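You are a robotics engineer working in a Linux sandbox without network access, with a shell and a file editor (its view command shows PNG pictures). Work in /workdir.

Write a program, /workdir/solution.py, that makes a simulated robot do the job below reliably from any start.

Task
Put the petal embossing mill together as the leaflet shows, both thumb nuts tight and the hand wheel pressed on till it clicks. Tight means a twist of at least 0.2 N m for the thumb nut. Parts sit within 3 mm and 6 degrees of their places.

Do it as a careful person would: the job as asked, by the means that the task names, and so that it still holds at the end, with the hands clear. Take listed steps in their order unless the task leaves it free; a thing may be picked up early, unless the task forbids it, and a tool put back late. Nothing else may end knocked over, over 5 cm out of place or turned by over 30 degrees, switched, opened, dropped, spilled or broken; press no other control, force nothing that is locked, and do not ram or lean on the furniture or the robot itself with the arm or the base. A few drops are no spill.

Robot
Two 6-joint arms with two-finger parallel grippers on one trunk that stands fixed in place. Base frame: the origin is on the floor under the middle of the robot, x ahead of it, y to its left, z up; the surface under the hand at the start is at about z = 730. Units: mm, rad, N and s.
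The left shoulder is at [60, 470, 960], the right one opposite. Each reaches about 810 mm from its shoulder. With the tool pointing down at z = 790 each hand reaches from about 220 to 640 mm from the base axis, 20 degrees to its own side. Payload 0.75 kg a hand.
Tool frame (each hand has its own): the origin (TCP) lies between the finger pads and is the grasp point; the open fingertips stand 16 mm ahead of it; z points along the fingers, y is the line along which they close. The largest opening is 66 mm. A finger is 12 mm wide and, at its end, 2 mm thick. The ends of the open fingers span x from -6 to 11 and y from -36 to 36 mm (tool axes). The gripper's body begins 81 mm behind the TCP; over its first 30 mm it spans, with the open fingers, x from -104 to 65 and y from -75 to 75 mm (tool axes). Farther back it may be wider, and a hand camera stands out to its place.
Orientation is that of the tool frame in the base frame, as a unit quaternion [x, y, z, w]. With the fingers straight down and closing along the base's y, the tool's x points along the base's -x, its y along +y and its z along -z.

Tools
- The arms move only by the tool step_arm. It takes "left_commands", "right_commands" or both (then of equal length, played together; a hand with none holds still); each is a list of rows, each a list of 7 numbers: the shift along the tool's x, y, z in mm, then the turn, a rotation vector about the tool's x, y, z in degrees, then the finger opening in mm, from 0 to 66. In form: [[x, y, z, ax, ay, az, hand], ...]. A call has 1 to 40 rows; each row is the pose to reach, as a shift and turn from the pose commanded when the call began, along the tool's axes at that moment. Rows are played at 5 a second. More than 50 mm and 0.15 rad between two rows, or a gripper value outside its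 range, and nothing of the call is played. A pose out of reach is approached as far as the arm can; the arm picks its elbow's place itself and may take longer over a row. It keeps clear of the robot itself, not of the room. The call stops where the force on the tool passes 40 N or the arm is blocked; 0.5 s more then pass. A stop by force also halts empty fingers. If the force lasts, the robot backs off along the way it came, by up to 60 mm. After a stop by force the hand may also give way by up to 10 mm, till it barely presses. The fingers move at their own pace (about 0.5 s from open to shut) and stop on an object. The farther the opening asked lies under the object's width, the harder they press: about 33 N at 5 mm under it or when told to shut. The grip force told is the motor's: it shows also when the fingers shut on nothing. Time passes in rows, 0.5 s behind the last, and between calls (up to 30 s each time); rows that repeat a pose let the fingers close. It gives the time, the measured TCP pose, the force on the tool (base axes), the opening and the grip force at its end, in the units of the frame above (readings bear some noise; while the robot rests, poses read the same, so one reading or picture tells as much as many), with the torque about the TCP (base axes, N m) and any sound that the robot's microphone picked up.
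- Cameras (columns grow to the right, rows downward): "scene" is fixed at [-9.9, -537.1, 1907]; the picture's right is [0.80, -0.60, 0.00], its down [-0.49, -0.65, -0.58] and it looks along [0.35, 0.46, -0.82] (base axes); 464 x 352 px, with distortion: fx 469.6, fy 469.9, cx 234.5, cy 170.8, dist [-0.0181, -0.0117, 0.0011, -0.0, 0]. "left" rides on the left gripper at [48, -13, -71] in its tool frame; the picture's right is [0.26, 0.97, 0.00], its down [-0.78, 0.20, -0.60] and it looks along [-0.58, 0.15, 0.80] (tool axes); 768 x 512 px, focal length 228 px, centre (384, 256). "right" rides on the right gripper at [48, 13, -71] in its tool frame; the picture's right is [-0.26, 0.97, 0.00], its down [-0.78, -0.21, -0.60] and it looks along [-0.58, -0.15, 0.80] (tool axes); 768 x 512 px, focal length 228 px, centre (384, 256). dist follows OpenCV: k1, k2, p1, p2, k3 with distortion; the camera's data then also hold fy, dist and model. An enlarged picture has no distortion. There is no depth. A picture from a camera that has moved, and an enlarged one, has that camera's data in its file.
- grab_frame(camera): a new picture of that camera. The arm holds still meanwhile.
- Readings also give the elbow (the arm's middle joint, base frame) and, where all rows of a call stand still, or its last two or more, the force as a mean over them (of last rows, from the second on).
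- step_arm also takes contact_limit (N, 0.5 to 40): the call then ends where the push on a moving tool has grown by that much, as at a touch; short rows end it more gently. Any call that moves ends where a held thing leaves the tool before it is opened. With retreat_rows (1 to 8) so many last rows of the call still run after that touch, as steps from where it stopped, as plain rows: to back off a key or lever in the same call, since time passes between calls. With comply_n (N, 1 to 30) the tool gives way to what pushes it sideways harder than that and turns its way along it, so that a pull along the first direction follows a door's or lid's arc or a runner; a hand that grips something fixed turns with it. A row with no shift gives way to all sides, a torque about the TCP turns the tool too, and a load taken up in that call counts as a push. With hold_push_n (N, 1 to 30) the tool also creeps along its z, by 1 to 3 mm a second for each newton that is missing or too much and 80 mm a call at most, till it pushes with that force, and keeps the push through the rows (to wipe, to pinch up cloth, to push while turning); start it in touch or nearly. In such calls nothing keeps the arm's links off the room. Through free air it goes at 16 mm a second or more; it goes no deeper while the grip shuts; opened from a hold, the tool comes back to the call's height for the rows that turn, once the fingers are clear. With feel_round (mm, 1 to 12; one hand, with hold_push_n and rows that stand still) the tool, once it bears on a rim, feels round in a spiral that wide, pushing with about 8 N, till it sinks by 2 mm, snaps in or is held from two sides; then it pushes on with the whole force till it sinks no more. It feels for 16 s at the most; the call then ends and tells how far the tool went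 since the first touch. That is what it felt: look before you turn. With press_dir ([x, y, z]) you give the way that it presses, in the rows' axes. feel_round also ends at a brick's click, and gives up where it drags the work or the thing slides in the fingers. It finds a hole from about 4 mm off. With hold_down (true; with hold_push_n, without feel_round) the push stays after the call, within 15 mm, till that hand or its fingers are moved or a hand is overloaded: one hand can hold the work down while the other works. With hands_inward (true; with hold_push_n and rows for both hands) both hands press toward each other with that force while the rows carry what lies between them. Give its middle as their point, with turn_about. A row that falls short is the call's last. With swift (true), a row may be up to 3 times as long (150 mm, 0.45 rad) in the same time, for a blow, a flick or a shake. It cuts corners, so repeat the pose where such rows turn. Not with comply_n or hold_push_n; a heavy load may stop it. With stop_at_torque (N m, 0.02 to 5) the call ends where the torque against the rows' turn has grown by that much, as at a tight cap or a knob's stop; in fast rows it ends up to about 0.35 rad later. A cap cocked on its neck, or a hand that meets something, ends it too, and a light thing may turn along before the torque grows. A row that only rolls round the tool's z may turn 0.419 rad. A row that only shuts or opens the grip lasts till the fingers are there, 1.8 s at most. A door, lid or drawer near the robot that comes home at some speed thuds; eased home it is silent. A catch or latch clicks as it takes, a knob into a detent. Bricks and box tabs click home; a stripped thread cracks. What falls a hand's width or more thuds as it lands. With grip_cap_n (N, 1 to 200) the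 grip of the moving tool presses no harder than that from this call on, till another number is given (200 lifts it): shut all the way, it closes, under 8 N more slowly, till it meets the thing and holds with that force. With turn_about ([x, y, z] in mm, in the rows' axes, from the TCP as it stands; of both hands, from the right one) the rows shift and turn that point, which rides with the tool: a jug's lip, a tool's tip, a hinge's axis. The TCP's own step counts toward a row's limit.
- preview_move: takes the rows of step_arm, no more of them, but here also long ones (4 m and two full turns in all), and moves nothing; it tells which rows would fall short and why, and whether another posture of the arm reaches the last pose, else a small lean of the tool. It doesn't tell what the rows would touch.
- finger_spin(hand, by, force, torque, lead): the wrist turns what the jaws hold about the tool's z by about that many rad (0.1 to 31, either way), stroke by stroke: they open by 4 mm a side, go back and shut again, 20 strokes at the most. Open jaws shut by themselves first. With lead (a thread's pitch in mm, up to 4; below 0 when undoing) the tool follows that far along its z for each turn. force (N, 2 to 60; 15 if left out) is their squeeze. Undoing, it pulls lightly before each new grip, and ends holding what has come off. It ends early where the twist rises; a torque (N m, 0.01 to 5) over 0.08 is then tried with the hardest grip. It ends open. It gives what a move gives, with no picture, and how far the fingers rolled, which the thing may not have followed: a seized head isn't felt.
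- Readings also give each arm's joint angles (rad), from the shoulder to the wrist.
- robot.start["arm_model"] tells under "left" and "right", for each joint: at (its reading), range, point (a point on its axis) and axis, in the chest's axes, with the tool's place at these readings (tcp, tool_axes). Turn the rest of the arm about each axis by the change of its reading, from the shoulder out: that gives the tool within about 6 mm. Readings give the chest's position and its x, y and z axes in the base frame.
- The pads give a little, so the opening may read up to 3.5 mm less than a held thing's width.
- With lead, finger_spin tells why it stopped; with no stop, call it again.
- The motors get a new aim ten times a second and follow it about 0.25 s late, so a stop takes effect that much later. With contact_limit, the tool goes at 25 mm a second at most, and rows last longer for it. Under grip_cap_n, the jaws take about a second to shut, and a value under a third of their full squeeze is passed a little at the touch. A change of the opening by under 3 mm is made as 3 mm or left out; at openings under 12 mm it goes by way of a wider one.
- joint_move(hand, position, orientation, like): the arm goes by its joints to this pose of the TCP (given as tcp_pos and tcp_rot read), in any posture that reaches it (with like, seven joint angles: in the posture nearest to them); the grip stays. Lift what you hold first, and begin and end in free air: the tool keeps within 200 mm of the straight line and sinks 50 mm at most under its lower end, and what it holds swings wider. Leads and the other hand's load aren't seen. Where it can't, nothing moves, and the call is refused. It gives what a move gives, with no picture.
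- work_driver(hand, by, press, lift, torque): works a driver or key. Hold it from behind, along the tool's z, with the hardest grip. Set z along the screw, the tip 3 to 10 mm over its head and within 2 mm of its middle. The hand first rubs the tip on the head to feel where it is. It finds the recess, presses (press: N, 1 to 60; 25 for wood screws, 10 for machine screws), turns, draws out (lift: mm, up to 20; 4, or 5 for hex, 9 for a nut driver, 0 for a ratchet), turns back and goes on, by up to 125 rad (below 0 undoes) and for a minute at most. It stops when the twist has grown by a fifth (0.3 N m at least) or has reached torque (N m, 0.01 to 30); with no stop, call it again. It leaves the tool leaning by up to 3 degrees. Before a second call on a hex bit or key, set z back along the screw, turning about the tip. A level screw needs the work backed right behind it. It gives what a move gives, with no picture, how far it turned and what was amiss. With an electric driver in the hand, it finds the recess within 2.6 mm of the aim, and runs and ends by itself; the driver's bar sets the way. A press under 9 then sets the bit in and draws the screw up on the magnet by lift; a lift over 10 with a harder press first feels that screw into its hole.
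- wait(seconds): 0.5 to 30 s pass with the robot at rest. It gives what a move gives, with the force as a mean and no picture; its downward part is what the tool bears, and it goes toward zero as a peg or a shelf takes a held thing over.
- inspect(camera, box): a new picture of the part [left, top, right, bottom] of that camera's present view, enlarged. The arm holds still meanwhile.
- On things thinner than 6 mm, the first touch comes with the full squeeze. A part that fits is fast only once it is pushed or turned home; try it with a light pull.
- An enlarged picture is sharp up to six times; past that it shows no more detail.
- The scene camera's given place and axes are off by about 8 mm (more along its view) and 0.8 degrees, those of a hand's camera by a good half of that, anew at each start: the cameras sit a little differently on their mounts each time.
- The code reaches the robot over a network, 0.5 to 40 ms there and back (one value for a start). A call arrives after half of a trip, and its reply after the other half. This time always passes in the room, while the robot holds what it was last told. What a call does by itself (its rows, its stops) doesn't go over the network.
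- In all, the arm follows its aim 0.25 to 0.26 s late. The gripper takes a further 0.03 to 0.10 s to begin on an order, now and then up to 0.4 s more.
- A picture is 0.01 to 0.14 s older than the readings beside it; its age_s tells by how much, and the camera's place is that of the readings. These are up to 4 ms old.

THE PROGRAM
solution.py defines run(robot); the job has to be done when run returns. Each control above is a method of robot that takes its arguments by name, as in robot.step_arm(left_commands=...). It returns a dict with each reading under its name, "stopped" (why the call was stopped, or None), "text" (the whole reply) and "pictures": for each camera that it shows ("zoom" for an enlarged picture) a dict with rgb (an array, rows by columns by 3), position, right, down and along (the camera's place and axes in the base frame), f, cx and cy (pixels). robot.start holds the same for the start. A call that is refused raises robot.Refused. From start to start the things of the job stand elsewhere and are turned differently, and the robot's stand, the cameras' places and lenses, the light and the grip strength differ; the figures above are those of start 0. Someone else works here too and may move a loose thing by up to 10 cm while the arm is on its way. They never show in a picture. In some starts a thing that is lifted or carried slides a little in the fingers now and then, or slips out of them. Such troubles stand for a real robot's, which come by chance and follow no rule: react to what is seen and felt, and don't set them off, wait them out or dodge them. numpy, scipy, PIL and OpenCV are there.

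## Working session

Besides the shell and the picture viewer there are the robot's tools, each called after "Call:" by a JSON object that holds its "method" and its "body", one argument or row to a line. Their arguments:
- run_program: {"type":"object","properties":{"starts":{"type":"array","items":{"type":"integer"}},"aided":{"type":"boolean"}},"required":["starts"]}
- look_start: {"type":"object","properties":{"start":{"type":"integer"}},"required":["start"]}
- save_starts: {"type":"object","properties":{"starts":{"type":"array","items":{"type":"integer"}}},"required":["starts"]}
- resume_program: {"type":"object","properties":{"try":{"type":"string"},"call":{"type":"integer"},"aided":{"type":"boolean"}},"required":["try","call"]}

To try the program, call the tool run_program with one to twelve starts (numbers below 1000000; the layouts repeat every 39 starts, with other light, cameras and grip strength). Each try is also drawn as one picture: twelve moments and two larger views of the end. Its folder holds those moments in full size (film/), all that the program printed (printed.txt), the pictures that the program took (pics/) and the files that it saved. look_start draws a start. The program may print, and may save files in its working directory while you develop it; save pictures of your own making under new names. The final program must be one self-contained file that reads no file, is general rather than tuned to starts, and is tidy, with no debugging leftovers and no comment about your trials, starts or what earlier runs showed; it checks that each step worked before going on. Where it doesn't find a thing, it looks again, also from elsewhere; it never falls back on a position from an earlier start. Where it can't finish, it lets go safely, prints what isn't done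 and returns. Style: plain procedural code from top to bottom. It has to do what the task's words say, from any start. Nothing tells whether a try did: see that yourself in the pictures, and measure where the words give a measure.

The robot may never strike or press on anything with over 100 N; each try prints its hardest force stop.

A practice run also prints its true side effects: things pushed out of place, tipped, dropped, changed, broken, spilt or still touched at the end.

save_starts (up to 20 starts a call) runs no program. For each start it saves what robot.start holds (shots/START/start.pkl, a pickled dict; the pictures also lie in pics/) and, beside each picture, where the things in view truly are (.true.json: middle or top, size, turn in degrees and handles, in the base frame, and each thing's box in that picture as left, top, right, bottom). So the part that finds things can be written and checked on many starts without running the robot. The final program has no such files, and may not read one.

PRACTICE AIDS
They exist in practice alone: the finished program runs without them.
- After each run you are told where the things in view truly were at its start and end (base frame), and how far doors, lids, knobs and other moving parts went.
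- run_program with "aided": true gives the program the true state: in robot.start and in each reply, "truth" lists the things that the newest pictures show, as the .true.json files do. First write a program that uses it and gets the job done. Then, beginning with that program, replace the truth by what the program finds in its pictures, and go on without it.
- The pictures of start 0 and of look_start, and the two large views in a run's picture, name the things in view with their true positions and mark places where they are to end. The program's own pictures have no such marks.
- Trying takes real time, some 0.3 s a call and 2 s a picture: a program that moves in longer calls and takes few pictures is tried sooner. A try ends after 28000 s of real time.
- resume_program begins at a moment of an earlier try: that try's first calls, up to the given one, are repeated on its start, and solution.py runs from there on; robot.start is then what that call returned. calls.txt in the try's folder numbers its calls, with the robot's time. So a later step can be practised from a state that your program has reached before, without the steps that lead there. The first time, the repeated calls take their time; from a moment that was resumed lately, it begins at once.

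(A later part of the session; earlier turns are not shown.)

Call:
{"method": "run_program", "body": {
  "starts": [300,237,270,272,234,257,264,271,262,235,245,247]
}}

```text
start 300: the program ran to its end; ended at 1130 s after 731 calls; force stops 0; side effects: none; picture: runs/044_start300/film.png
truly, at the start (base frame, mm): rubber roller middle [290.0, 361.0, 763.0], turned 137.0 degrees; brass vein roller middle [290.0, -210.0, 763.0], turned -179.0 degrees; bearing block middle [386.0, 391.0, 755.0], turned 25.0 degrees; pressure block middle [288.0, -12.0, 747.0], turned -147.0 degrees; bearing block middle [497.0, 166.0, 755.0], turned -29.0 degrees; pressure block middle [530.0, -212.0, 747.0], turned 135.0 degrees; bridge plate middle [470.0, 350.0, 753.0], turned -90.0 degrees; feed table middle [394.0, -154.0, 761.0], turned -73.0 degrees; thumb nut middle [505.0, 230.0, 746.0], turned -67.0 degrees; thumb nut middle [196.0, -20.0, 742.0], turned -91.0 degrees; hand wheel middle [450.0, -256.0, 773.0], turned 90.0 degrees; mill frame middle [396.0, 80.0, 806.0], turned -90.0 degrees; purple craft board middle [380.0, 80.0, 751.0], turned -90.0 degrees
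truly, at the end (base frame, mm): rubber roller middle [410.0, 71.0, 797.0], turned 1.0 degrees; brass vein roller middle [411.0, 79.0, 833.0], turned 1.0 degrees; bearing block middle [410.0, 142.0, 822.0], turned 91.0 degrees; pressure block middle [409.0, 141.0, 846.0], turned -89.0 degrees; bearing block middle [412.0, 18.0, 822.0], turned 91.0 degrees; pressure block middle [412.0, 18.0, 846.0], turned 91.0 degrees; bridge plate middle [411.0, 79.0, 859.0], turned -89.0 degrees; feed table middle [354.0, 78.0, 801.0], turned -89.0 degrees; thumb nut middle [429.0, 142.0, 870.0], turned -116.0 degrees; thumb nut middle [393.0, 18.0, 870.0], turned 77.0 degrees; hand wheel middle [412.0, -11.0, 797.0], turned 1.0 degrees; teal painting shirt middle [472.0, -679.0, 762.0], its own corners (two of the hem, then the upper outer ends) [[551.0, -674.0, 731.0], [479.0, -683.0, 731.0], [423.0, -581.0, 731.0], [527.0, -756.0, 731.0]], the middle of its top edge [388.0, -657.0, 735.0], 20% lying open; mill frame middle [397.0, 80.0, 806.0], turned -89.0 degrees
DONE

start 237: the program ran to its end; ended at 1225 s after 834 calls; force stops 0; side effects: none; picture: runs/044_start237/film.png
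truly, at the start (base frame, mm): rubber roller middle [390.0, 310.0, 763.0], turned 125.0 degrees; brass vein roller middle [390.0, -260.0, 763.0], turned 173.0 degrees; bearing block middle [296.0, 37.0, 751.0], turned -57.0 degrees; pressure block middle [437.0, 404.0, 747.0], turned -14.0 degrees; bearing block middle [540.0, -368.0, 755.0], turned -18.0 degrees; pressure block middle [623.0, -80.0, 747.0], turned 99.0 degrees; bridge plate middle [570.0, 300.0, 753.0], turned -90.0 degrees; feed table middle [477.0, -255.0, 761.0], turned 9.0 degrees; thumb nut middle [485.0, -163.0, 746.0], turned 176.0 degrees; thumb nut middle [465.0, 144.0, 746.0], turned -178.0 degrees; hand wheel middle [550.0, -306.0, 773.0], turned 90.0 degrees; mill frame middle [496.0, 30.0, 806.0], turned -90.0 degrees; purple craft board middle [480.0, 30.0, 751.0], turned -90.0 degrees
truly, at the end (base frame, mm): rubber roller middle [510.0, 21.0, 797.0], turned 0.0 degrees; brass vein roller middle [510.0, 31.0, 833.0], turned 0.0 degrees; bearing block middle [510.0, 92.0, 822.0], turned 90.0 degrees; pressure block middle [510.0, 92.0, 846.0], turned 90.0 degrees; bearing block middle [511.0, -33.0, 822.0], turned -90.0 degrees; pressure block middle [511.0, -32.0, 846.0], turned 90.0 degrees; bridge plate middle [510.0, 29.0, 859.0], turned -90.0 degrees; feed table middle [454.0, 29.0, 801.0], turned -90.0 degrees; thumb nut middle [492.0, -32.0, 870.0], turned 151.0 degrees; thumb nut middle [529.0, 92.0, 870.0], turned 146.0 degrees; hand wheel middle [510.0, -62.0, 797.0], turned 0.0 degrees; teal painting shirt middle [572.0, -729.0, 762.0], its own corners (two of the hem, then the upper outer ends) [[651.0, -725.0, 731.0], [579.0, -733.0, 731.0], [523.0, -631.0, 731.0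], [627.0, -806.0, 731.0]], the middle of its top edge [488.0, -707.0, 735.0], 20% lying open
DONE

start 270: the program ran to its end; ended at 1229 s after 795 calls; force stops 0; side effects: none; picture: runs/044_start270/film.png
truly, at the start (base frame, mm): rubber roller middle [340.0, 410.0, 763.0], turned 121.0 degrees; brass vein roller middle [340.0, -160.0, 763.0], turned 173.0 degrees; bearing block middle [302.0, 249.0, 755.0], turned -171.0 degrees; pressure block middle [536.0, 81.0, 747.0], turned 89.0 degrees; bearing block middle [566.0, -254.0, 755.0], turned 179.0 degrees; pressure block middle [497.0, -100.0, 747.0], turned -70.0 degrees; bridge plate middle [520.0, 400.0, 753.0], turned -90.0 degrees; feed table middle [293.0, 112.0, 761.0], turned -46.0 degrees; thumb nut middle [539.0, 219.0, 746.0], turned 2.0 degrees; thumb nut middle [379.0, -264.0, 746.0], turned -2.0 degrees; hand wheel middle [500.0, -206.0, 773.0], turned 90.0 degrees; mill frame middle [446.0, 130.0, 806.0], turned -90.0 degrees; purple craft board middle [430.0, 130.0, 751.0], turned -90.0 degrees
truly, at the end (base frame, mm): rubber roller middle [460.0, 121.0, 797.0], turned 1.0 degrees; brass vein roller middle [460.0, 129.0, 833.0], turned 11.0 degrees; bearing block middle [459.0, 191.0, 822.0], turned -89.0 degrees; pressure block middle [459.0, 191.0, 846.0], turned -89.0 degrees; bearing block middle [461.0, 67.0, 822.0], turned -89.0 degrees; bridge plate middle [460.0, 129.0, 859.0], turned -89.0 degrees; feed table middle [404.0, 128.0, 801.0], turned -90.0 degrees; thumb nut middle [478.0, 192.0, 870.0], turned 149.0 degrees; thumb nut middle [442.0, 67.0, 870.0], turned 153.0 degrees; hand wheel middle [461.0, 38.0, 797.0], turned 1.0 degrees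; teal painting shirt middle [522.0, -629.0, 762.0], its own corners (two of the hem, then the upper outer ends) [[601.0, -625.0, 731.0], [529.0, -633.0, 731.0], [473.0, -531.0, 731.0], [577.0, -706.0, 731.0]], the middle of its top edge [438.0, -607.0, 735.0], 20% lying open; mill frame middle [446.0, 129.0, 806.0], turned -89.0 degrees; purple craft board middle [431.0, 130.0, 751.0], turned -90.0 degrees
DONE

start 272: the program ran to its end; ended at 1250 s after 798 calls; force stops 0; side effects: none; picture: runs/044_start272/film.png
truly, at the start (base frame, mm): rubber roller middle [390.0, 360.0, 763.0], turned 133.0 degrees; brass vein roller middle [390.0, -210.0, 763.0], turned 179.0 degrees; bearing block middle [632.0, 391.0, 755.0], turned 54.0 degrees; pressure block middle [334.0, 16.0, 747.0], turned 38.0 degrees; pressure block middle [441.0, -25.0, 747.0], turned -94.0 degrees; bridge plate middle [570.0, 350.0, 753.0], turned -90.0 degrees; feed table middle [628.0, -266.0, 761.0], turned 77.0 degrees; thumb nut middle [441.0, 252.0, 746.0], turned 13.0 degrees; thumb nut middle [301.0, -99.0, 739.0], turned 60.0 degrees; hand wheel middle [550.0, -256.0, 773.0], turned 90.0 degrees; mill frame middle [496.0, 80.0, 806.0], turned -90.0 degrees; purple craft board middle [480.0, 80.0, 751.0], turned -90.0 degrees
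truly, at the end (base frame, mm): rubber roller middle [511.0, 72.0, 797.0], turned 1.0 degrees; brass vein roller middle [511.0, 81.0, 833.0], turned 1.0 degrees; bearing block middle [510.0, 143.0, 822.0], turned 91.0 degrees; pressure block middle [510.0, 143.0, 846.0], turned 91.0 degrees; bearing block middle [512.0, 19.0, 822.0], turned 91.0 degrees; bridge plate middle [510.0, 80.0, 859.0], turned 91.0 degrees; feed table middle [455.0, 80.0, 801.0], turned -89.0 degrees; thumb nut middle [529.0, 143.0, 870.0], turned 167.0 degrees; thumb nut middle [493.0, 19.0, 870.0], turned -100.0 degrees; hand wheel middle [513.0, -10.0, 797.0], turned 1.0 degrees; teal painting shirt middle [572.0, -679.0, 762.0], its own corners (two of the hem, then the upper outer ends) [[651.0, -675.0, 731.0], [579.0, -683.0, 731.0], [523.0, -581.0, 731.0], [627.0, -756.0, 731.0]], the middle of its top edge [488.0, -657.0, 735.0], 20% lying open
DONE

start 234: the program ran to its end; ended at 1351 s after 955 calls; force stops 0; side effects: none; picture: runs/044_start234/film.png
truly, at the start (base frame, mm): rubber roller middle [440.0, 310.0, 763.0], turned 104.0 degrees; brass vein roller middle [440.0, -260.0, 763.0], turned -170.0 degrees; bearing block middle [331.0, 202.0, 739.0], turned -74.0 degrees; pressure block middle [541.0, 391.0, 747.0], turned -86.0 degrees; bearing block middle [381.0, -34.0, 755.0], turned 42.0 degrees; pressure block middle [642.0, -72.0, 747.0], turned 106.0 degrees; bridge plate middle [620.0, 300.0, 753.0], turned -90.0 degrees; feed table middle [394.0, 43.0, 761.0], turned -158.0 degrees; thumb nut middle [521.0, 307.0, 746.0], turned 137.0 degrees; thumb nut middle [371.0, -276.0, 746.0], turned -31.0 degrees; hand wheel middle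 [600.0, -306.0, 773.0], turned 90.0 degrees; mill frame middle [546.0, 30.0, 806.0], turned -90.0 degrees; purple craft board middle [530.0, 30.0, 751.0], turned -90.0 degrees
truly, at the end (base frame, mm): rubber roller middle [563.0, 20.0, 797.0], turned -1.0 degrees; brass vein roller middle [563.0, 29.0, 833.0], turned -1.0 degrees; bearing block middle [564.0, 91.0, 822.0], turned 89.0 degrees; pressure block middle [564.0, 91.0, 846.0], turned -91.0 degrees; bearing block middle [561.0, -33.0, 822.0], turned -91.0 degrees; pressure block middle [561.0, -33.0, 846.0], turned -91.0 degrees; bridge plate middle [562.0, 28.0, 859.0], turned -91.0 degrees; feed table middle [506.0, 30.0, 801.0], turned -92.0 degrees; thumb nut middle [583.0, 90.0, 870.0], turned -29.0 degrees; thumb nut middle [542.0, -33.0, 870.0], turned 104.0 degrees; hand wheel middle [560.0, -62.0, 797.0], turned -1.0 degrees
DONE

start 257: the program ran to its end; ended at 1764 s after 1191 calls; force stops 0; side effects: none; picture: runs/044_start257/film.png
truly, at the start (base frame, mm): rubber roller middle [440.0, 310.0, 763.0], turned 139.0 degrees; brass vein roller middle [440.0, -260.0, 763.0], turned -178.0 degrees; bearing block middle [516.0, 339.0, 755.0], turned 52.0 degrees; pressure block middle [372.0, 157.0, 747.0], turned -58.0 degrees; bearing block middle [452.0, -136.0, 755.0], turned -134.0 degrees; pressure block middle [718.0, -290.0, 739.0], turned -50.0 degrees; bridge plate middle [620.0, 300.0, 753.0], turned -90.0 degrees; feed table middle [651.0, -87.0, 761.0], turned -3.0 degrees; thumb nut middle [353.0, 220.0, 742.0], turned -104.0 degrees; thumb nut middle [679.0, 95.0, 746.0], turned -93.0 degrees; hand wheel middle [600.0, -306.0, 773.0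], turned 90.0 degrees; mill frame middle [546.0, 30.0, 806.0], turned -90.0 degrees; purple craft board middle [530.0, 30.0, 751.0], turned -90.0 degrees
truly, at the end (base frame, mm): rubber roller middle [563.0, 20.0, 797.0], turned -1.0 degrees; brass vein roller middle [564.0, 28.0, 833.0], turned -1.0 degrees; bearing block middle [565.0, 91.0, 822.0], turned 89.0 degrees; pressure block middle [564.0, 91.0, 846.0], turned 89.0 degrees; bearing block middle [562.0, -33.0, 822.0], turned 89.0 degrees; pressure block middle [562.0, -33.0, 846.0], turned -91.0 degrees; bridge plate middle [563.0, 28.0, 859.0], turned -91.0 degrees; feed table middle [507.0, 30.0, 801.0], turned 89.0 degrees; thumb nut middle [583.0, 91.0, 870.0], turned 28.0 degrees; thumb nut middle [543.0, -33.0, 870.0], turned -113.0 degrees; hand wheel middle [562.0, -62.0, 797.0], turned -1.0 degrees
DONE

start 264: the program ran to its end; ended at 1451 s after 990 calls; force stops 0; side effects: none; picture: runs/044_start264/film.png
truly, at the start (base frame, mm): rubber roller middle [440.0, 310.0, 763.0], turned 127.0 degrees; brass vein roller middle [440.0, -260.0, 763.0], turned 177.0 degrees; bearing block middle [373.0, 141.0, 755.0], turned -99.0 degrees; pressure block middle [440.0, 76.0, 747.0], turned -31.0 degrees; bearing block middle [687.0, -279.0, 755.0], turned -78.0 degrees; pressure block middle [486.0, -300.0, 747.0], turned 46.0 degrees; bridge plate middle [620.0, 300.0, 753.0], turned -90.0 degrees; feed table middle [660.0, 61.0, 761.0], turned 57.0 degrees; thumb nut middle [366.0, -45.0, 746.0], turned 56.0 degrees; thumb nut middle [570.0, -126.0, 746.0], turned -96.0 degrees; hand wheel middle [600.0, -306.0, 773.0], turned 90.0 degrees; mill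 frame middle [546.0, 30.0, 806.0], turned -90.0 degrees; purple craft board middle [530.0, 30.0, 751.0], turned -90.0 degrees
truly, at the end (base frame, mm): rubber roller middle [558.0, 18.0, 797.0], turned -2.0 degrees; brass vein roller middle [558.0, 27.0, 833.0], turned -3.0 degrees; bearing block middle [561.0, 89.0, 822.0], turned 88.0 degrees; pressure block middle [560.0, 89.0, 846.0], turned -92.0 degrees; bearing block middle [555.0, -35.0, 822.0], turned -92.0 degrees; pressure block middle [556.0, -35.0, 846.0], turned -92.0 degrees; bridge plate middle [559.0, 26.0, 859.0], turned -92.0 degrees; feed table middle [502.0, 29.0, 801.0], turned -93.0 degrees; thumb nut middle [579.0, 88.0, 870.0], turned 25.0 degrees; thumb nut middle [537.0, -34.0, 870.0], turned -132.0 degrees; hand wheel middle [555.0, -64.0, 797.0], turned -2.0 degrees
DONE

start 271: the program ran to its end; ended at 1546 s after 1040 calls; force stops 0; side effects: none; picture: runs/044_start271/film.png
truly, at the start (base frame, mm): rubber roller middle [440.0, 410.0, 763.0], turned 113.0 degrees; brass vein roller middle [440.0, -160.0, 763.0], turned 168.0 degrees; bearing block middle [648.0, 255.0, 755.0], turned -75.0 degrees; pressure block middle [343.0, 394.0, 739.0], turned 158.0 degrees; bearing block middle [365.0, -221.0, 755.0], turned -62.0 degrees; pressure block middle [370.0, -119.0, 747.0], turned 134.0 degrees; bridge plate middle [620.0, 400.0, 753.0], turned -90.0 degrees; feed table middle [546.0, -120.0, 761.0], turned -180.0 degrees; thumb nut middle [351.0, 324.0, 741.0], turned 73.0 degrees; thumb nut middle [373.0, -48.0, 746.0], turned -51.0 degrees; hand wheel middle [600.0, -206.0, 773.0], turned 90.0 degrees; mill frame middle [546.0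, 130.0, 806.0], turned -90.0 degrees; purple craft board middle [530.0, 130.0, 751.0], turned -90.0 degrees
truly, at the end (base frame, mm): rubber roller middle [562.0, 120.0, 797.0], turned -1.0 degrees; brass vein roller middle [563.0, 128.0, 833.0], turned -1.0 degrees; bearing block middle [564.0, 190.0, 822.0], turned -91.0 degrees; pressure block middle [564.0, 190.0, 846.0], turned -91.0 degrees; bearing block middle [561.0, 66.0, 822.0], turned 89.0 degrees; pressure block middle [561.0, 66.0, 846.0], turned 89.0 degrees; bridge plate middle [562.0, 128.0, 859.0], turned -91.0 degrees; feed table middle [506.0, 129.0, 801.0], turned -91.0 degrees; thumb nut middle [583.0, 190.0, 870.0], turned 119.0 degrees; thumb nut middle [542.0, 67.0, 870.0], turned -62.0 degrees; hand wheel middle [560.0, 37.0, 797.0], turned -1.0 degrees; teal painting shirt middle [622.0, -629.0, 762.0], its own corners (two of the hem, then the upper outer ends) [[701.0, -625.0, 731.0], [629.0, -633.0, 731.0], [573.0, -531.0, 731.0], [677.0, -706.0, 731.0]], the middle of its top edge [538.0, -607.0, 735.0], 20% lying open
DONE

start 262: the program ran to its end; ended at 900 s after 614 calls; force stops 4, the hardest at 40 N; side effects: none; picture: runs/044_start262/film.png
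truly, at the start (base frame, mm): rubber roller middle [390.0, 360.0, 763.0], turned 135.0 degrees; brass vein roller middle [390.0, -210.0, 763.0], turned 177.0 degrees; bearing block middle [289.0, 347.0, 739.0], turned -86.0 degrees; pressure block middle [634.0, 350.0, 747.0], turned 115.0 degrees; bearing block middle [339.0, -202.0, 755.0], turned -111.0 degrees; pressure block middle [594.0, 20.0, 747.0], turned 5.0 degrees; bridge plate middle [570.0, 350.0, 753.0], turned -90.0 degrees; feed table middle [527.0, -84.0, 761.0], turned 88.0 degrees; thumb nut middle [587.0, 217.0, 746.0], turned -29.0 degrees; thumb nut middle [497.0, -174.0, 746.0], turned 122.0 degrees; hand wheel middle [550.0, -256.0, 773.0], turned 90.0 degrees; mill frame middle [496.0, 80.0, 806.0], turned -90.0 degrees; purple craft board middle [480.0, 80.0, 751.0], turned -90.0 degrees
truly, at the end (base frame, mm): rubber roller middle [512.0, 74.0, 797.0], turned -178.0 degrees; brass vein roller middle [512.0, 84.0, 833.0], turned -178.0 degrees; bearing block middle [510.0, 146.0, 822.0], turned 92.0 degrees; pressure block middle [510.0, 146.0, 846.0], turned 92.0 degrees; bearing block middle [514.0, 21.0, 822.0], turned -88.0 degrees; pressure block middle [597.0, 21.0, 747.0], turned 0.0 degrees; bridge plate middle [326.0, -27.0, 762.0], turned -27.0 degrees; feed table middle [340.0, 1.0, 754.0], turned 153.0 degrees; thumb nut middle [587.0, 218.0, 746.0], turned -29.0 degrees; thumb nut middle [497.0, -173.0, 746.0], turned 122.0 degrees; hand wheel middle [550.0, -256.0, 773.0], turned 90.0 degrees; teal painting shirt middle [572.0, -679.0, 762.0], its own corners (two of the hem, then the upper outer ends) [[651.0, -675.0, 731.0], [579.0, -683.0, 731.0], [523.0, -581.0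, 731.0], [627.0, -756.0, 731.0]], the middle of its top edge [488.0, -657.0, 735.0], 20% lying open
GAVE UP there is no way to take the pressure block

start 235: the program ran to its end; ended at 1304 s after 877 calls; force stops 0; side effects: none; picture: runs/044_start235/film.png
truly, at the start (base frame, mm): rubber roller middle [390.0, 360.0, 763.0], turned 126.0 degrees; brass vein roller middle [390.0, -210.0, 763.0], turned 177.0 degrees; bearing block middle [289.0, 15.0, 739.0], turned 122.0 degrees; pressure block middle [328.0, 298.0, 747.0], turned 21.0 degrees; bearing block middle [349.0, 140.0, 755.0], turned -121.0 degrees; pressure block middle [586.0, -309.0, 747.0], turned 21.0 degrees; bridge plate middle [570.0, 350.0, 753.0], turned -90.0 degrees; feed table middle [599.0, -128.0, 761.0], turned 30.0 degrees; thumb nut middle [462.0, 203.0, 746.0], turned -171.0 degrees; thumb nut middle [392.0, -61.0, 746.0], turned 126.0 degrees; hand wheel middle [550.0, -256.0, 773.0], turned 90.0 degrees; mill frame middle [496.0, 80.0, 806.0], turned -90.0 degrees; purple craft board middle [480.0, 80.0, 751.0], turned -90.0 degrees
truly, at the end (base frame, mm): rubber roller middle [511.0, 71.0, 797.0], turned 2.0 degrees; brass vein roller middle [511.0, 79.0, 833.0], turned 2.0 degrees; bearing block middle [513.0, 18.0, 822.0], turned -88.0 degrees; pressure block middle [509.0, 142.0, 846.0], turned -88.0 degrees; bearing block middle [509.0, 142.0, 822.0], turned -88.0 degrees; pressure block middle [513.0, 18.0, 846.0], turned -88.0 degrees; bridge plate middle [511.0, 79.0, 859.0], turned 91.0 degrees; feed table middle [455.0, 78.0, 801.0], turned 91.0 degrees; thumb nut middle [528.0, 143.0, 870.0], turned 135.0 degrees; thumb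 nut middle [494.0, 18.0, 870.0], turned 102.0 degrees; hand wheel middle [513.0, -11.0, 797.0], turned 2.0 degrees; teal painting shirt middle [572.0, -679.0, 762.0], its own corners (two of the hem, then the upper outer ends) [[651.0, -675.0, 731.0], [579.0, -683.0, 731.0], [523.0, -581.0, 731.0], [627.0, -756.0, 731.0]], the middle of its top edge [488.0, -657.0, 735.0], 20% lying open
DONE

start 245: the program ran to its end; ended at 1185 s after 797 calls; force stops 0; side effects: none; picture: runs/044_start245/film.png
truly, at the start (base frame, mm): rubber roller middle [390.0, 411.0, 763.0], turned 117.0 degrees; brass vein roller middle [390.0, -160.0, 763.0], turned 173.0 degrees; bearing block middle [482.0, 448.0, 755.0], turned 30.0 degrees; pressure block middle [383.0, 205.0, 747.0], turned -120.0 degrees; bearing block middle [621.0, -252.0, 755.0], turned -113.0 degrees; pressure block middle [549.0, -154.0, 747.0], turned -118.0 degrees; bridge plate middle [570.0, 400.0, 753.0], turned -90.0 degrees; feed table middle [347.0, 66.0, 761.0], turned -89.0 degrees; thumb nut middle [429.0, -21.0, 746.0], turned 168.0 degrees; thumb nut middle [511.0, 16.0, 746.0], turned -104.0 degrees; hand wheel middle [550.0, -206.0, 773.0], turned 90.0 degrees; mill frame middle [496.0, 130.0, 806.0], turned -90.0 degrees; purple craft board middle [480.0, 130.0, 751.0], turned -90.0 degrees
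truly, at the end (base frame, mm): rubber roller middle [509.0, 122.0, 797.0], turned 3.0 degrees; brass vein roller middle [509.0, 130.0, 833.0], turned 3.0 degrees; bearing block middle [505.0, 193.0, 822.0], turned 93.0 degrees; pressure block middle [505.0, 193.0, 846.0], turned -87.0 degrees; bearing block middle [512.0, 69.0, 822.0], turned 93.0 degrees; pressure block middle [512.0, 69.0, 846.0], turned 93.0 degrees; bridge plate middle [508.0, 131.0, 859.0], turned -87.0 degrees; feed table middle [453.0, 128.0, 801.0], turned -87.0 degrees; thumb nut middle [524.0, 194.0, 870.0], turned 151.0 degrees; thumb nut middle [493.0, 68.0, 870.0], turned -27.0 degrees; hand wheel middle [514.0, 40.0, 797.0], turned 3.0 degrees; teal painting shirt middle [572.0, -629.0, 762.0], its own corners (two of the hem, then the upper outer ends) [[651.0, -624.0, 731.0], [579.0, -633.0, 731.0], [523.0, -531.0, 731.0], [627.0, -706.0, 731.0]], the middle of its top edge [488.0, -607.0, 735.0], 20% lying open; mill frame middle [495.0, 130.0, 806.0], turned -87.0 degrees; purple craft board middle [481.0, 129.0, 751.0], turned -90.0 degrees
DONE

start 247: the program ran to its end; ended at 1338 s after 868 calls; force stops 0; side effects: none; picture: runs/044_start247/film.png
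truly, at the start (base frame, mm): rubber roller middle [390.0, 311.0, 763.0], turned 114.0 degrees; brass vein roller middle [390.0, -260.0, 763.0], turned -166.0 degrees; bearing block middle [522.0, 174.0, 755.0], turned 141.0 degrees; pressure block middle [596.0, 191.0, 747.0], turned -130.0 degrees; bearing block middle [456.0, 218.0, 755.0], turned -58.0 degrees; pressure block middle [539.0, -121.0, 747.0], turned 41.0 degrees; bridge plate middle [570.0, 300.0, 753.0], turned -90.0 degrees; feed table middle [313.0, -186.0, 761.0], turned -162.0 degrees; thumb nut middle [509.0, 326.0, 746.0], turned 115.0 degrees; thumb nut middle [384.0, 165.0, 746.0], turned -23.0 degrees; hand wheel middle [550.0, -306.0, 773.0], turned 90.0 degrees; mill frame middle [496.0, 30.0, 806.0], turned -90.0 degrees; purple craft board middle [480.0, 30.0, 751.0], turned -90.0 degrees
truly, at the end (base frame, mm): rubber roller middle [511.0, 22.0, 797.0], turned 1.0 degrees; brass vein roller middle [510.0, 32.0, 833.0], turned 1.0 degrees; bearing block middle [512.0, -30.0, 822.0], turned -89.0 degrees; pressure block middle [509.0, 94.0, 846.0], turned -89.0 degrees; bearing block middle [509.0, 94.0, 822.0], turned -89.0 degrees; pressure block middle [512.0, -30.0, 846.0], turned -89.0 degrees; bridge plate middle [511.0, 31.0, 859.0], turned -89.0 degrees; feed table middle [455.0, 30.0, 801.0], turned -89.0 degrees; thumb nut middle [529.0, 94.0, 870.0], turned -142.0 degrees; thumb nut middle [493.0, -31.0, 870.0], turned -159.0 degrees; hand wheel middle [512.0, -60.0, 797.0], turned 1.0 degrees; teal painting shirt middle [572.0, -729.0, 762.0], its own corners (two of the hem, then the upper outer ends) [[651.0, -724.0, 731.0], [579.0, -733.0, 731.0], [523.0,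 -631.0, 731.0], [627.0, -806.0, 731.0]], the middle of its top edge [488.0, -707.0, 735.0], 20% lying open
DONE
```

```bash
cd /workdir; L=runs/044_start262/log.txt; grep -E "hemmed|rough|shove|TROUBLE|CHECKPOINT|found|gone|relay plan|stopped|pick plan|SHORT|tight route|back out|GAVE" $L | cut -c1-190 | head -120
```

```text
[  56.9    84] found rubber roller [397.4  365.23 758.53] up [-0.09  0.02  1.  ] yaw -0.17
[  56.9    90] found bearing block [295.23 346.02 739.48] up [ 0. -1. -0.] yaw 139.22
[  64.3    98] found thumb nut [593.16 214.3  750.47] up [-0.    0.01  1.  ] yaw -135.00
[  64.3   100] found pressure block [600.34  13.98 747.4 ] up [0.01 0.01 1.  ] yaw -85.18
[  77.5   115] found brass roller [ 394.49 -212.97  764.63] up [-0.09 -0.    1.  ] yaw 179.64
[  77.5   118] found thumb nut [ 501.19 -177.82  748.86] up [-0.01 -0.    1.  ] yaw 180.00
[  87.3   130] found bridge plate [577.21 346.33 754.74] up [0. 0. 1.] yaw 179.63
[  94.7   141] found bearing block [ 342.48 -203.41  754.29] up [-0.   -0.01  1.  ] yaw 158.73
[ 101.0   154] found pressure block [641.29 346.54 747.32] up [0. 0. 1.] yaw 24.51
[ 114.7   169] found hand wheel [ 554.28 -259.56  775.3 ] up [-0.07  0.05  1.  ] yaw -0.27
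[ 164.8   228] found feed table [531.09 -86.53 760.02] up [0.   0.01 1.  ] yaw -2.38
[ 166.6   229] CHECKPOINT 0 time 166.60
[ 166.6   231] hemmed in feed table [531.16 -86.26 738.02]
[ 166.6   232] pick plan right 3.57 rough False width 58.00 tool z [ 0.39 -0.   -0.92] x [-0.92  0.04 -0.39] q [ 0.78  0.92  1.07 -0.35  0.91  1.01]
[ 189.7   260] relay plan 6.33 [349.71  -1.94 739.06] up [-0.  0.  1.]
[ 204.2   284] hemmed in pressure block [600.4   13.92 739.4 ]
[ 204.2   286] rough 31.29
[ 215.2   304] pick plan left 17.18 rough False width 56 tool z [-0.01 -0.61 -0.79] x [-0.   -0.79  0.61] q [-0.07  0.91  1.27  0.71  1.18  1.15]
[ 237.5   337] relay plan 25.27 [350.96 198.05 739.06] up [-0.  0.  1.]
[ 254.0   364] pick plan left 17.99 rough False width 56 tool z [-0.53 -0.31 -0.79] x [-0.69 -0.39  0.61] q [0.42 0.81 1.54 0.52 1.3  0.68]
[ 263.4   382] relay plan 28.42 [350.96 198.05 739.06] up [-0.  0.  1.]
[ 277.4   405] pick plan left 18.06 rough False width 56 tool z [-0.53 -0.31 -0.79] x [-0.69 -0.4   0.61] q [0.42 0.8  1.55 0.52 1.29 0.68]
[ 288.8   422] shove 8.70 [  0. 163.   0.] tool z [ 0.25 -0.75 -0.61] plate [ 0.  0. -1.] q [ 0.57  1.12  0.64  0.78  0.8  -1.07]
[ 288.8   424] TROUBLE the left arm has no free way
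[ 291.6   430] relay plan 9.83 [466.2  237.34 739.06] up [-0.  0.  1.]
[ 312.2   462] pick plan left 0.48 rough False width 33.20 tool z [-0.09 -0.24 -0.97] x [ 0.02 -0.97  0.24] q [0.12 0.44 2.08 0.37 0.75 1.42]
[ 355.1   537] CHECKPOINT 1 time 355.10
[ 355.1   538] pick plan left 9.97 rough False width 28.20 tool z [ 0.  0. -1.] x [0.65 0.76 0.  ] q [ 0.52  0.28  2.45 -0.01  0.43 -1.74]
[ 384.4   573] relay plan 15.08 [367.41 326.12 748.61] up [-0. -1.  0.]
[ 405.5   618] pick plan left 8.15 rough False width 28.20 tool z [-0.5   0.3  -0.81] x [-0.7   0.41  0.59] q [ 0.47  0.8   1.48 -0.07  1.51 -0.01]
[ 411.0   628] found bearing block [373.11 308.01 753.02] up [-1.    0.01  0.  ] yaw 58.77
[ 411.0   628] TROUBLE the bearing block is not where it was
[ 411.0   629] pick plan left 9.87 rough False width 19.10 tool z [ 0.26 -0.03 -0.97] x [-0.96  0.13 -0.26] q [ 0.54  0.35  2.3  -0.46  0.3   0.86]
[ 418.0   637] SHORT [ 5.95 -6.27  8.23] 6 time_s: 418.0 | left_tcp_pos: [355.3, 321.5, 775.9] | left_tcp_rot: [0.055, 0.992, 0.018, 0.11] | left_ft_force: [-9.1, 4.2, 6.3] | left_wrist_torq
[ 427.4   653] relay plan 11.84 [334.95 278.05 753.16] up [-1.  0.  0.]
[ 440.8   675] pick plan left 1.90 rough False width 19.10 tool z [-0.6  0.  -0.8] x [-0.8  0.   0.6] q [0.44 0.77 1.6  0.23 1.41 0.34]
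[ 477.2   738] CHECKPOINT 2 time 477.20
[ 477.2   738] pick plan right 4.37 rough False width 19.10 tool z [ 0.66 -0.25 -0.71] x [-0.66  0.26 -0.71] q [ 1.14  0.6   2.09 -1.2   0.87  2.54]
[ 522.2   831] CHECKPOINT 3 time 522.20
[ 522.2   835] pick plan right 4.89 rough False width 33.20 tool z [ 0.09 -0.   -1.  ] x [-0.01 -1.   -0.  ] q [ 0.69  0.52  1.85 -0.08  0.71 -0.8 ]
[ 540.4   861] relay plan 8.72 [349.21 -81.94 755.39] up [-0.09  0.    1.  ]
[ 556.0   889] pick plan left 2.26 rough False width 33.20 tool z [ 0.47 -0.19 -0.86] x [-0.73  0.47 -0.5 ] q [ 1.22  0.99  1.05 -0.56  0.85  1.03]
[ 602.8   968] CHECKPOINT 4 time 602.80
[ 602.8   968] pick plan left 1.82 rough False width 19.10 tool z [ 0.24  0.11 -0.97] x [0.88 0.4  0.26] q [ 0.27  0.95  1.08 -0.22  0.94 -2.31]
[ 633.5  1020] CHECKPOINT 5 time 633.50
[ 633.5  1022] rough None
[ 637.8  1035] pick plan left 20.45 rough False width 56 tool z [ 0.01  0.   -1.  ] x [-0.87 -0.5  -0.01] q [ 0.52  0.71  1.56 -0.03  0.91  1.08]
[ 670.0  1075] relay plan 22.95 [349.71  -1.94 739.06] up [-0.  0.  1.]
[ 677.5  1088] SHORT [ -6.16   6.67 -27.08] 7 time_s: 677.5 | left_tcp_pos: [357.2, -2.0, 796.1] | left_tcp_rot: [0.247, 0.969, 0.007, 0.01] | left_ft_force: [-3.6, 6.1, 23.3] | left_wrist_t
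[ 682.8  1102] stopped stopped (left hand): the held thing left the tool; the commanded pose is now the measured one [-4.   8.4  7.1] [-0.18  0.13 -0.01] [ 1.04  0.96  1.01 -0.02  1.22  0.54
[ 683.6  1103] TROUBLE the left arm was stopped: stopped (left hand): the held thing left the tool; the commanded pose is now the measured one
[ 684.6  1106] back out [-15.   -25.98   0.  ] [351.1  315.74 270.71 251.82 295.4  243.44 228.15 224.65 196.67 258.93 370.58 473.24 338.1  284.09 279.71 320.52 251.37 214.69 247.79 424.53 31
[ 686.8  1114] rough 36.67
[ 695.5  1126] SHORT [ 3.88 -3.77 15.11] 32 time_s: 695.5 | left_tcp_pos: [528.9, 58.9, 885.1] | left_tcp_rot: [-0.588, 0.785, -0.181, 0.069] | left_ft_force: [-0.3, -0.3, 4.5] | left_wrist_
[ 695.5  1128] pick plan right 35.99 rough True width 44.00 tool z [ 0.45  0.54 -0.71] x [-0.46 -0.54 -0.71] q [ 0.71  1.18  0.8   0.32  0.41 -0.39]
[ 704.8  1139] SHORT [-9.3   6.76 -7.08] 19 time_s: 704.8 | left_tcp_pos: [327.9, 449.6, 1005.4] | left_tcp_rot: [-0.017, 0.997, 0.012, 0.081] | left_ft_force: [9.4, -1.8, 0.6] | left_wrist_
[ 706.4  1145] stopped stopped in row 5 (right hand): the force on the tool passed its limit at 40 N (the readings are from after the stop); the commanded pose is now the measured one [11.1 
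[ 707.2  1146] TROUBLE the right arm was stopped: stopped in row 5 (right hand): the force on the tool passed its limit at 40 N (the readings are from after the stop); the commanded pose is 
[ 707.2  1146] back out [ -0. -30.   0.] [  0.17   5.48  49.56 114.1  180.63 353.31 141.13  11.86   1.55   0.     0.3    0.     0.17  10.38  84.21 160.42  52.87   3.57   0.85   0.78  12.79]
[ 709.8  1151] rough None
[ 719.7  1162] SHORT [ 0.65  2.43 13.57] 17 time_s: 719.7 | left_tcp_pos: [532.7, 53.7, 886.5] | left_tcp_rot: [-0.586, 0.786, -0.186, 0.067] | left_ft_force: [-17.5, 15.2, -0.1] | left_wris
[ 719.7  1164] TROUBLE there is no way to take the pressure block
[ 723.1  1170] found pressure block [597.07  16.25 746.57] up [ 0. -0.  1.] yaw 94.98
[ 723.1  1172] rough 31.60
[ 727.2  1175] SHORT [ 1.88  2.07 14.63] 7 time_s: 727.2 | left_tcp_pos: [530.8, 53.4, 885.0] | left_tcp_rot: [-0.586, 0.786, -0.187, 0.064] | left_ft_force: [-18.5, 17.9, -2.1] | left_wrist
[ 727.2  1178] pick plan right 31.60 rough True width 40.00 tool z [ 0.47  0.64 -0.61] x [-0.36 -0.49 -0.79] q [ 0.68  1.18  0.87  0.82  0.29 -0.94]
[ 750.7  1226] stopped stopped (right hand): the force on the tool passed its limit at 40 N (the readings are from after the stop); the commanded pose is now the measured one [ 1.  -0.1  1.1
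[ 755.5  1236] TROUBLE the right arm was stopped: stopped (right hand): the force on the tool passed its limit at 40 N (the readings are from after the stop); the commanded pose is now the m
[ 755.5  1238] rough 32.69
[ 768.2  1251] SHORT [ 0.82  2.61 19.71] 30 time_s: 768.2 | left_tcp_pos: [546.1, 99.3, 867.4] | left_tcp_rot: [0.766, -0.573, 0.258, 0.132] | left_ft_force: [-15.5, 9.8, 0.3] | left_wrist_t
[ 768.2  1253] pick plan right 34.91 rough True width 36.00 tool z [ 0.47  0.64 -0.61] x [-0.36 -0.49 -0.79] q [ 0.68  1.18  0.85  0.78  0.3  -0.91]
[ 780.3  1268] stopped stopped in row 18 (right hand): the force on the tool passed its limit at 40 N (the readings are from after the stop); the commanded pose is now the measured one [ 3.6
[ 781.0  1270] TROUBLE the right arm was stopped: stopped in row 18 (right hand): the force on the tool passed its limit at 40 N (the readings are from after the stop); the commanded pose is
[ 781.0  1270] back out [ 15.   -25.98   0.  ] [  6.27  63.06 211.81 364.33 497.93 661.72 469.24  73.05   3.86   0.68   0.05   0.81   9.93 106.04 322.6  512.07 393.64  10.36   1.73   1.71  5
[ 783.2  1275] rough 34.91
[ 793.1  1285] SHORT [-2.26  4.35 22.67] 17 time_s: 793.1 | left_tcp_pos: [537.8, 51.4, 877.3] | left_tcp_rot: [-0.59, 0.785, -0.181, 0.061] | left_ft_force: [-19.3, 18.7, -1.2] | left_wrist
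[ 793.1  1288] TROUBLE there is no way to take the pressure block
[ 796.3  1291] SHORT [-1.96  1.49 14.39] 6 time_s: 796.3 | left_tcp_pos: [523.2, 54.8, 914.8] | left_tcp_rot: [-0.591, 0.784, -0.183, 0.059] | left_ft_force: [20.8, -16.6, -0.5] | left_wrist
[ 796.3  1294] found pressure block [599.91  17.09 746.39] up [-0. -0.  1.] yaw -88.61
[ 796.3  1295] rough None
[ 799.8  1299] SHORT [ 1.92 -2.17 27.03] 6 time_s: 799.8 | left_tcp_pos: [533.6, 58.5, 872.6] | left_tcp_rot: [-0.594, 0.784, -0.17, 0.056] | left_ft_force: [-18.8, 15.8, 4.2] | left_wrist_t
[ 799.8  1301] TROUBLE there is no way to take the pressure block
[ 799.8  1301] back out [ 0. 21. 21.] [ 46.35  58.31  86.02 104.81  25.37  11.8    8.02  11.85  29.7   49.22  63.61  57.26   0.05   0.08   0.     0.     0.     0.     0.     0.09   0.  ]
[ 803.0  1309] SHORT [-1.67 -0.96 15.09] 9 time_s: 803.0 | left_tcp_pos: [535.0, 80.4, 878.7] | left_tcp_rot: [-0.601, 0.782, -0.16, 0.045] | left_ft_force: [20.9, -17.2, -2.2] | left_wrist_
[ 805.1  1314] found pressure block [599.88  17.06 746.47] up [-0. -0.  1.] yaw -88.57
[ 805.1  1316] rough None
[ 808.7  1320] SHORT [ 1.   -2.22 26.77] 6 time_s: 808.7 | left_tcp_pos: [534.7, 58.5, 873.0] | left_tcp_rot: [-0.594, 0.783, -0.173, 0.057] | left_ft_force: [-15.1, 12.7, 5.2] | left_wrist_
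[ 808.7  1322] TROUBLE there is no way to take the pressure block
[ 808.7  1322] back out [21.  0. 21.] [ 38.11  46.52  74.7  106.59  30.15  15.24  11.27  15.29  34.23  46.94  59.72  45.69   0.     0.     0.     0.     0.     0.     0.     0.     0.  ]
[ 812.4  1331] SHORT [-3.04 -0.32 23.81] 11 time_s: 812.4 | left_tcp_pos: [558.4, 58.9, 870.2] | left_tcp_rot: [-0.602, 0.782, -0.158, 0.046] | left_ft_force: [-23.5, 18.4, -1.6] | left_wris
[ 814.6  1334] SHORT [-1.21  2.75 15.71] 7 time_s: 814.6 | left_tcp_pos: [522.4, 53.7, 913.7] | left_tcp_rot: [-0.591, 0.783, -0.181, 0.059] | left_ft_force: [21.7, -19.3, 0.5] | left_wrist_
[ 814.6  1337] found pressure block [599.98  17.21 746.39] up [-0.  0.  1.] yaw -88.61
[ 814.6  1338] rough None
[ 818.1  1342] SHORT [ 1.13 -2.13 26.45] 6 time_s: 818.1 | left_tcp_pos: [534.4, 58.5, 873.2] | left_tcp_rot: [-0.594, 0.784, -0.173, 0.057] | left_ft_force: [-10.0, 7.5, 7.9] | left_wrist_t
[ 818.1  1344] TROUBLE there is no way to take the pressure block
[ 818.1  1344] back out [21.  0. 21.] [33.99 40.53 66.62 95.1  25.38 12.11  8.68 12.16 29.3  42.88 53.77 39.93  0.    0.    0.    0.    0.    0.    0.    0.    0.  ]
[ 822.0  1352] SHORT [-3.84 -0.12 24.42] 11 time_s: 822.0 | left_tcp_pos: [559.3, 58.7, 869.8] | left_tcp_rot: [-0.602, 0.781, -0.156, 0.045] | left_ft_force: [-19.0, 14.2, -1.2] | left_wris
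[ 824.3  1355] SHORT [-1.49  2.4  15.36] 7 time_s: 824.3 | left_tcp_pos: [522.7, 53.8, 914.0] | left_tcp_rot: [-0.59, 0.784, -0.182, 0.06] | left_ft_force: [23.0, -18.3, 0.6] | left_wrist_to
[ 824.3  1358] found pressure block [599.84  17.1  746.36] up [0. 0. 1.] yaw 91.39
[ 824.3  1359] rough None
[ 830.9  1365] SHORT [-0.1  -2.07 29.84] 21 time_s: 830.9 | left_tcp_pos: [568.3, 102.5, 862.6] | left_tcp_rot: [0.909, -0.335, 0.155, 0.192] | left_ft_force: [-3.1, 1.3, 4.0] | left_wrist_t
[ 830.9  1367] pick plan right 34.56 rough True width 36.00 tool z [ 0.47  0.64 -0.61] x [-0.36 -0.49 -0.79] q [ 0.68  1.18  0.85  0.78  0.3  -0.9 ]
[ 840.1  1376] SHORT [-0.05  2.8  12.22] 38 time_s: 840.1 | left_tcp_pos: [333.7, 446.5, 997.1] | left_tcp_rot: [-0.019, 0.997, 0.012, 0.07] | left_ft_force: [12.3, -2.8, 3.8] | left_wrist_t
[ 869.4  1484] stopped stopped (right hand): the force on the tool passed its limit at 40 N (the readings are from after the stop); the commanded pose is now the measured one [ 3.4  1.6 -1.1
[ 874.0  1493] SHORT [ -1.51  -1.84 -10.72] 13 time_s: 874.0 | left_tcp_pos: [332.0, 447.4, 997.4] | left_tcp_rot: [-0.02, 0.997, 0.012, 0.072] | left_ft_force: [1.6, -1.1, 0.5] | left_wrist
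[ 874.0  1493] TROUBLE the right arm was stopped: stopped (right hand): the force on the tool passed its limit at 40 N (the readings are from after the stop); the commanded pose is now the m
[ 874.0  1495] rough None
[ 883.8  1506] SHORT [-1.99  3.31 26.17] 17 time_s: 883.8 | left_tcp_pos: [537.9, 53.6, 874.4] | left_tcp_rot: [-0.591, 0.784, -0.181, 0.057] | left_ft_force: [-18.1, 18.5, -1.0] | left_wris
[ 883.8  1508] TROUBLE there is no way to take the pressure block
[ 883.8  1508] back out [21.  0. 21.] [10.78 13.88 25.04 75.03 34.44 18.81 16.44 17.61 65.25 22.93 54.58 12.43  0.    0.    0.    0.    0.    0.    0.    0.    0.  ]
[ 887.6  1516] SHORT [-3.66 -0.89 28.38] 12 time_s: 887.6 | left_tcp_pos: [562.8, 54.6, 867.2] | left_tcp_rot: [-0.601, 0.782, -0.163, 0.042] | left_ft_force: [-25.3, 20.0, -2.1] | left_wris
[ 889.9  1519] SHORT [-3.59  1.29 18.57] 7 time_s: 889.9 | left_tcp_pos: [525.6, 55.4, 910.7] | left_tcp_rot: [-0.592, 0.783, -0.181, 0.056] | left_ft_force: [21.8, -19.1, 0.0] | left_wrist_
[ 889.9  1522] found pressure block [600.74  17.56 746.53] up [-0. -0.  1.] yaw -90.43
[ 889.9  1523] rough None
[ 893.4  1528] SHORT [ 1.86 -2.06 27.8 ] 6 time_s: 893.4 | left_tcp_pos: [534.3, 58.8, 871.9] | left_tcp_rot: [-0.595, 0.784, -0.17, 0.053] | left_ft_force: [-9.2, 6.5, 13.0] | left_wrist_to
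[ 893.4  1531] TROUBLE there is no way to take the pressure block
[ 893.4  1531] GAVE UP there is no way to take the pressure block
[ 898.4  1540] SHORT [ 0.81  1.99 12.8 ] 17 time_s: 898.4 | left_tcp_pos: [333.1, 447.2, 996.4] | left_tcp_rot: [-0.022, 0.998, 0.013, 0.065] | left_ft_force: [12.2, -3.3, 3.2] | left_wrist_
```

```bash
cd /workdir; for r in runs/044_*; do echo $r relays $(grep -c "relay plan" $r/log.txt) short $(grep -c SHORT $r/log.txt) tight $(grep -c "tight route" $r/log.txt) $(grep TROUBLE $r/log.txt | cut -c16-90 | sed 's/TROUBLE//' | tr '\n' ';' | cut -c1-300); done; grep -h SHORT runs/044_*/log.txt | cut -c1-260 | head -8
```

```text
runs/044_start234 relays 3 short 0 tight 0
runs/044_start235 relays 4 short 0 tight 0
runs/044_start237 relays 1 short 0 tight 1 the pressure block is not where it was;
runs/044_start245 relays 4 short 0 tight 1 the left arm was stopped: stopped in row 26 (left hand): the held t; the feed table lies differently now;
runs/044_start247 relays 2 short 0 tight 0 the thumb nut does not come tight;
runs/044_start257 relays 8 short 0 tight 3 the bearing block is not where it was; the bearing block is not where it was; the bearing block is not where it was; the bearing block is not where it was; the bearing block is not where it was; the bearing block is not where it was; the pressure block lies differently now; the feed table is not wh
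runs/044_start262 relays 8 short 25 tight 0 the left arm has no free way; the bearing block is not where it was; the left arm was stopped: stopped (left hand): the held thing left ; the right arm was stopped: stopped in row 5 (right hand): the force; there is no way to take the pressure block; the right arm was stopped: stopped (right hand):
runs/044_start264 relays 3 short 0 tight 2 the feed table is not where it was;
runs/044_start270 relays 4 short 0 tight 1
runs/044_start271 relays 7 short 1 tight 2 the thumb nut lies differently now; the thumb nut is not where it was;
runs/044_start272 relays 2 short 0 tight 3
runs/044_start300 relays 1 short 0 tight 1 the bearing block is not where it was;
[ 418.0   637] SHORT [ 5.95 -6.27  8.23] 6 time_s: 418.0 | left_tcp_pos: [355.3, 321.5, 775.9] | left_tcp_rot: [0.055, 0.992, 0.018, 0.11] | left_ft_force: [-9.1, 4.2, 6.3] | left_wrist_torque: [0.27, 0.27, 0.14] | left_opening: 32.0 | left_finger_force: 0.1 |
[ 677.5  1088] SHORT [ -6.16   6.67 -27.08] 7 time_s: 677.5 | left_tcp_pos: [357.2, -2.0, 796.1] | left_tcp_rot: [0.247, 0.969, 0.007, 0.01] | left_ft_force: [-3.6, 6.1, 23.3] | left_wrist_torque: [0.48, 0.21, 0.03] | left_opening: 55.4 | left_finger_force: 33
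[ 695.5  1126] SHORT [ 3.88 -3.77 15.11] 32 time_s: 695.5 | left_tcp_pos: [528.9, 58.9, 885.1] | left_tcp_rot: [-0.588, 0.785, -0.181, 0.069] | left_ft_force: [-0.3, -0.3, 4.5] | left_wrist_torque: [0.3, 0.26, 0.02] | left_opening: 66.0 | left_finger_force: 0.
[ 704.8  1139] SHORT [-9.3   6.76 -7.08] 19 time_s: 704.8 | left_tcp_pos: [327.9, 449.6, 1005.4] | left_tcp_rot: [-0.017, 0.997, 0.012, 0.081] | left_ft_force: [9.4, -1.8, 0.6] | left_wrist_torque: [0.04, -0.26, -0.02] | left_opening: 66.0 | left_finger_force:
[ 719.7  1162] SHORT [ 0.65  2.43 13.57] 17 time_s: 719.7 | left_tcp_pos: [532.7, 53.7, 886.5] | left_tcp_rot: [-0.586, 0.786, -0.186, 0.067] | left_ft_force: [-17.5, 15.2, -0.1] | left_wrist_torque: [0.07, -0.07, 0.01] | left_opening: 66.0 | left_finger_force
[ 727.2  1175] SHORT [ 1.88  2.07 14.63] 7 time_s: 727.2 | left_tcp_pos: [530.8, 53.4, 885.0] | left_tcp_rot: [-0.586, 0.786, -0.187, 0.064] | left_ft_force: [-18.5, 17.9, -2.1] | left_wrist_torque: [-0.27, -0.2, -0.04] | left_opening: 66.0 | left_finger_force
[ 768.2  1251] SHORT [ 0.82  2.61 19.71] 30 time_s: 768.2 | left_tcp_pos: [546.1, 99.3, 867.4] | left_tcp_rot: [0.766, -0.573, 0.258, 0.132] | left_ft_force: [-15.5, 9.8, 0.3] | left_wrist_torque: [0.15, 0.05, -0.07] | left_opening: 66.0 | left_finger_force: 0
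[ 793.1  1285] SHORT [-2.26  4.35 22.67] 17 time_s: 793.1 | left_tcp_pos: [537.8, 51.4, 877.3] | left_tcp_rot: [-0.59, 0.785, -0.181, 0.061] | left_ft_force: [-19.3, 18.7, -1.2] | left_wrist_torque: [-0.15, -0.32, -0.08] | left_opening: 66.0 | left_finger_forc
```

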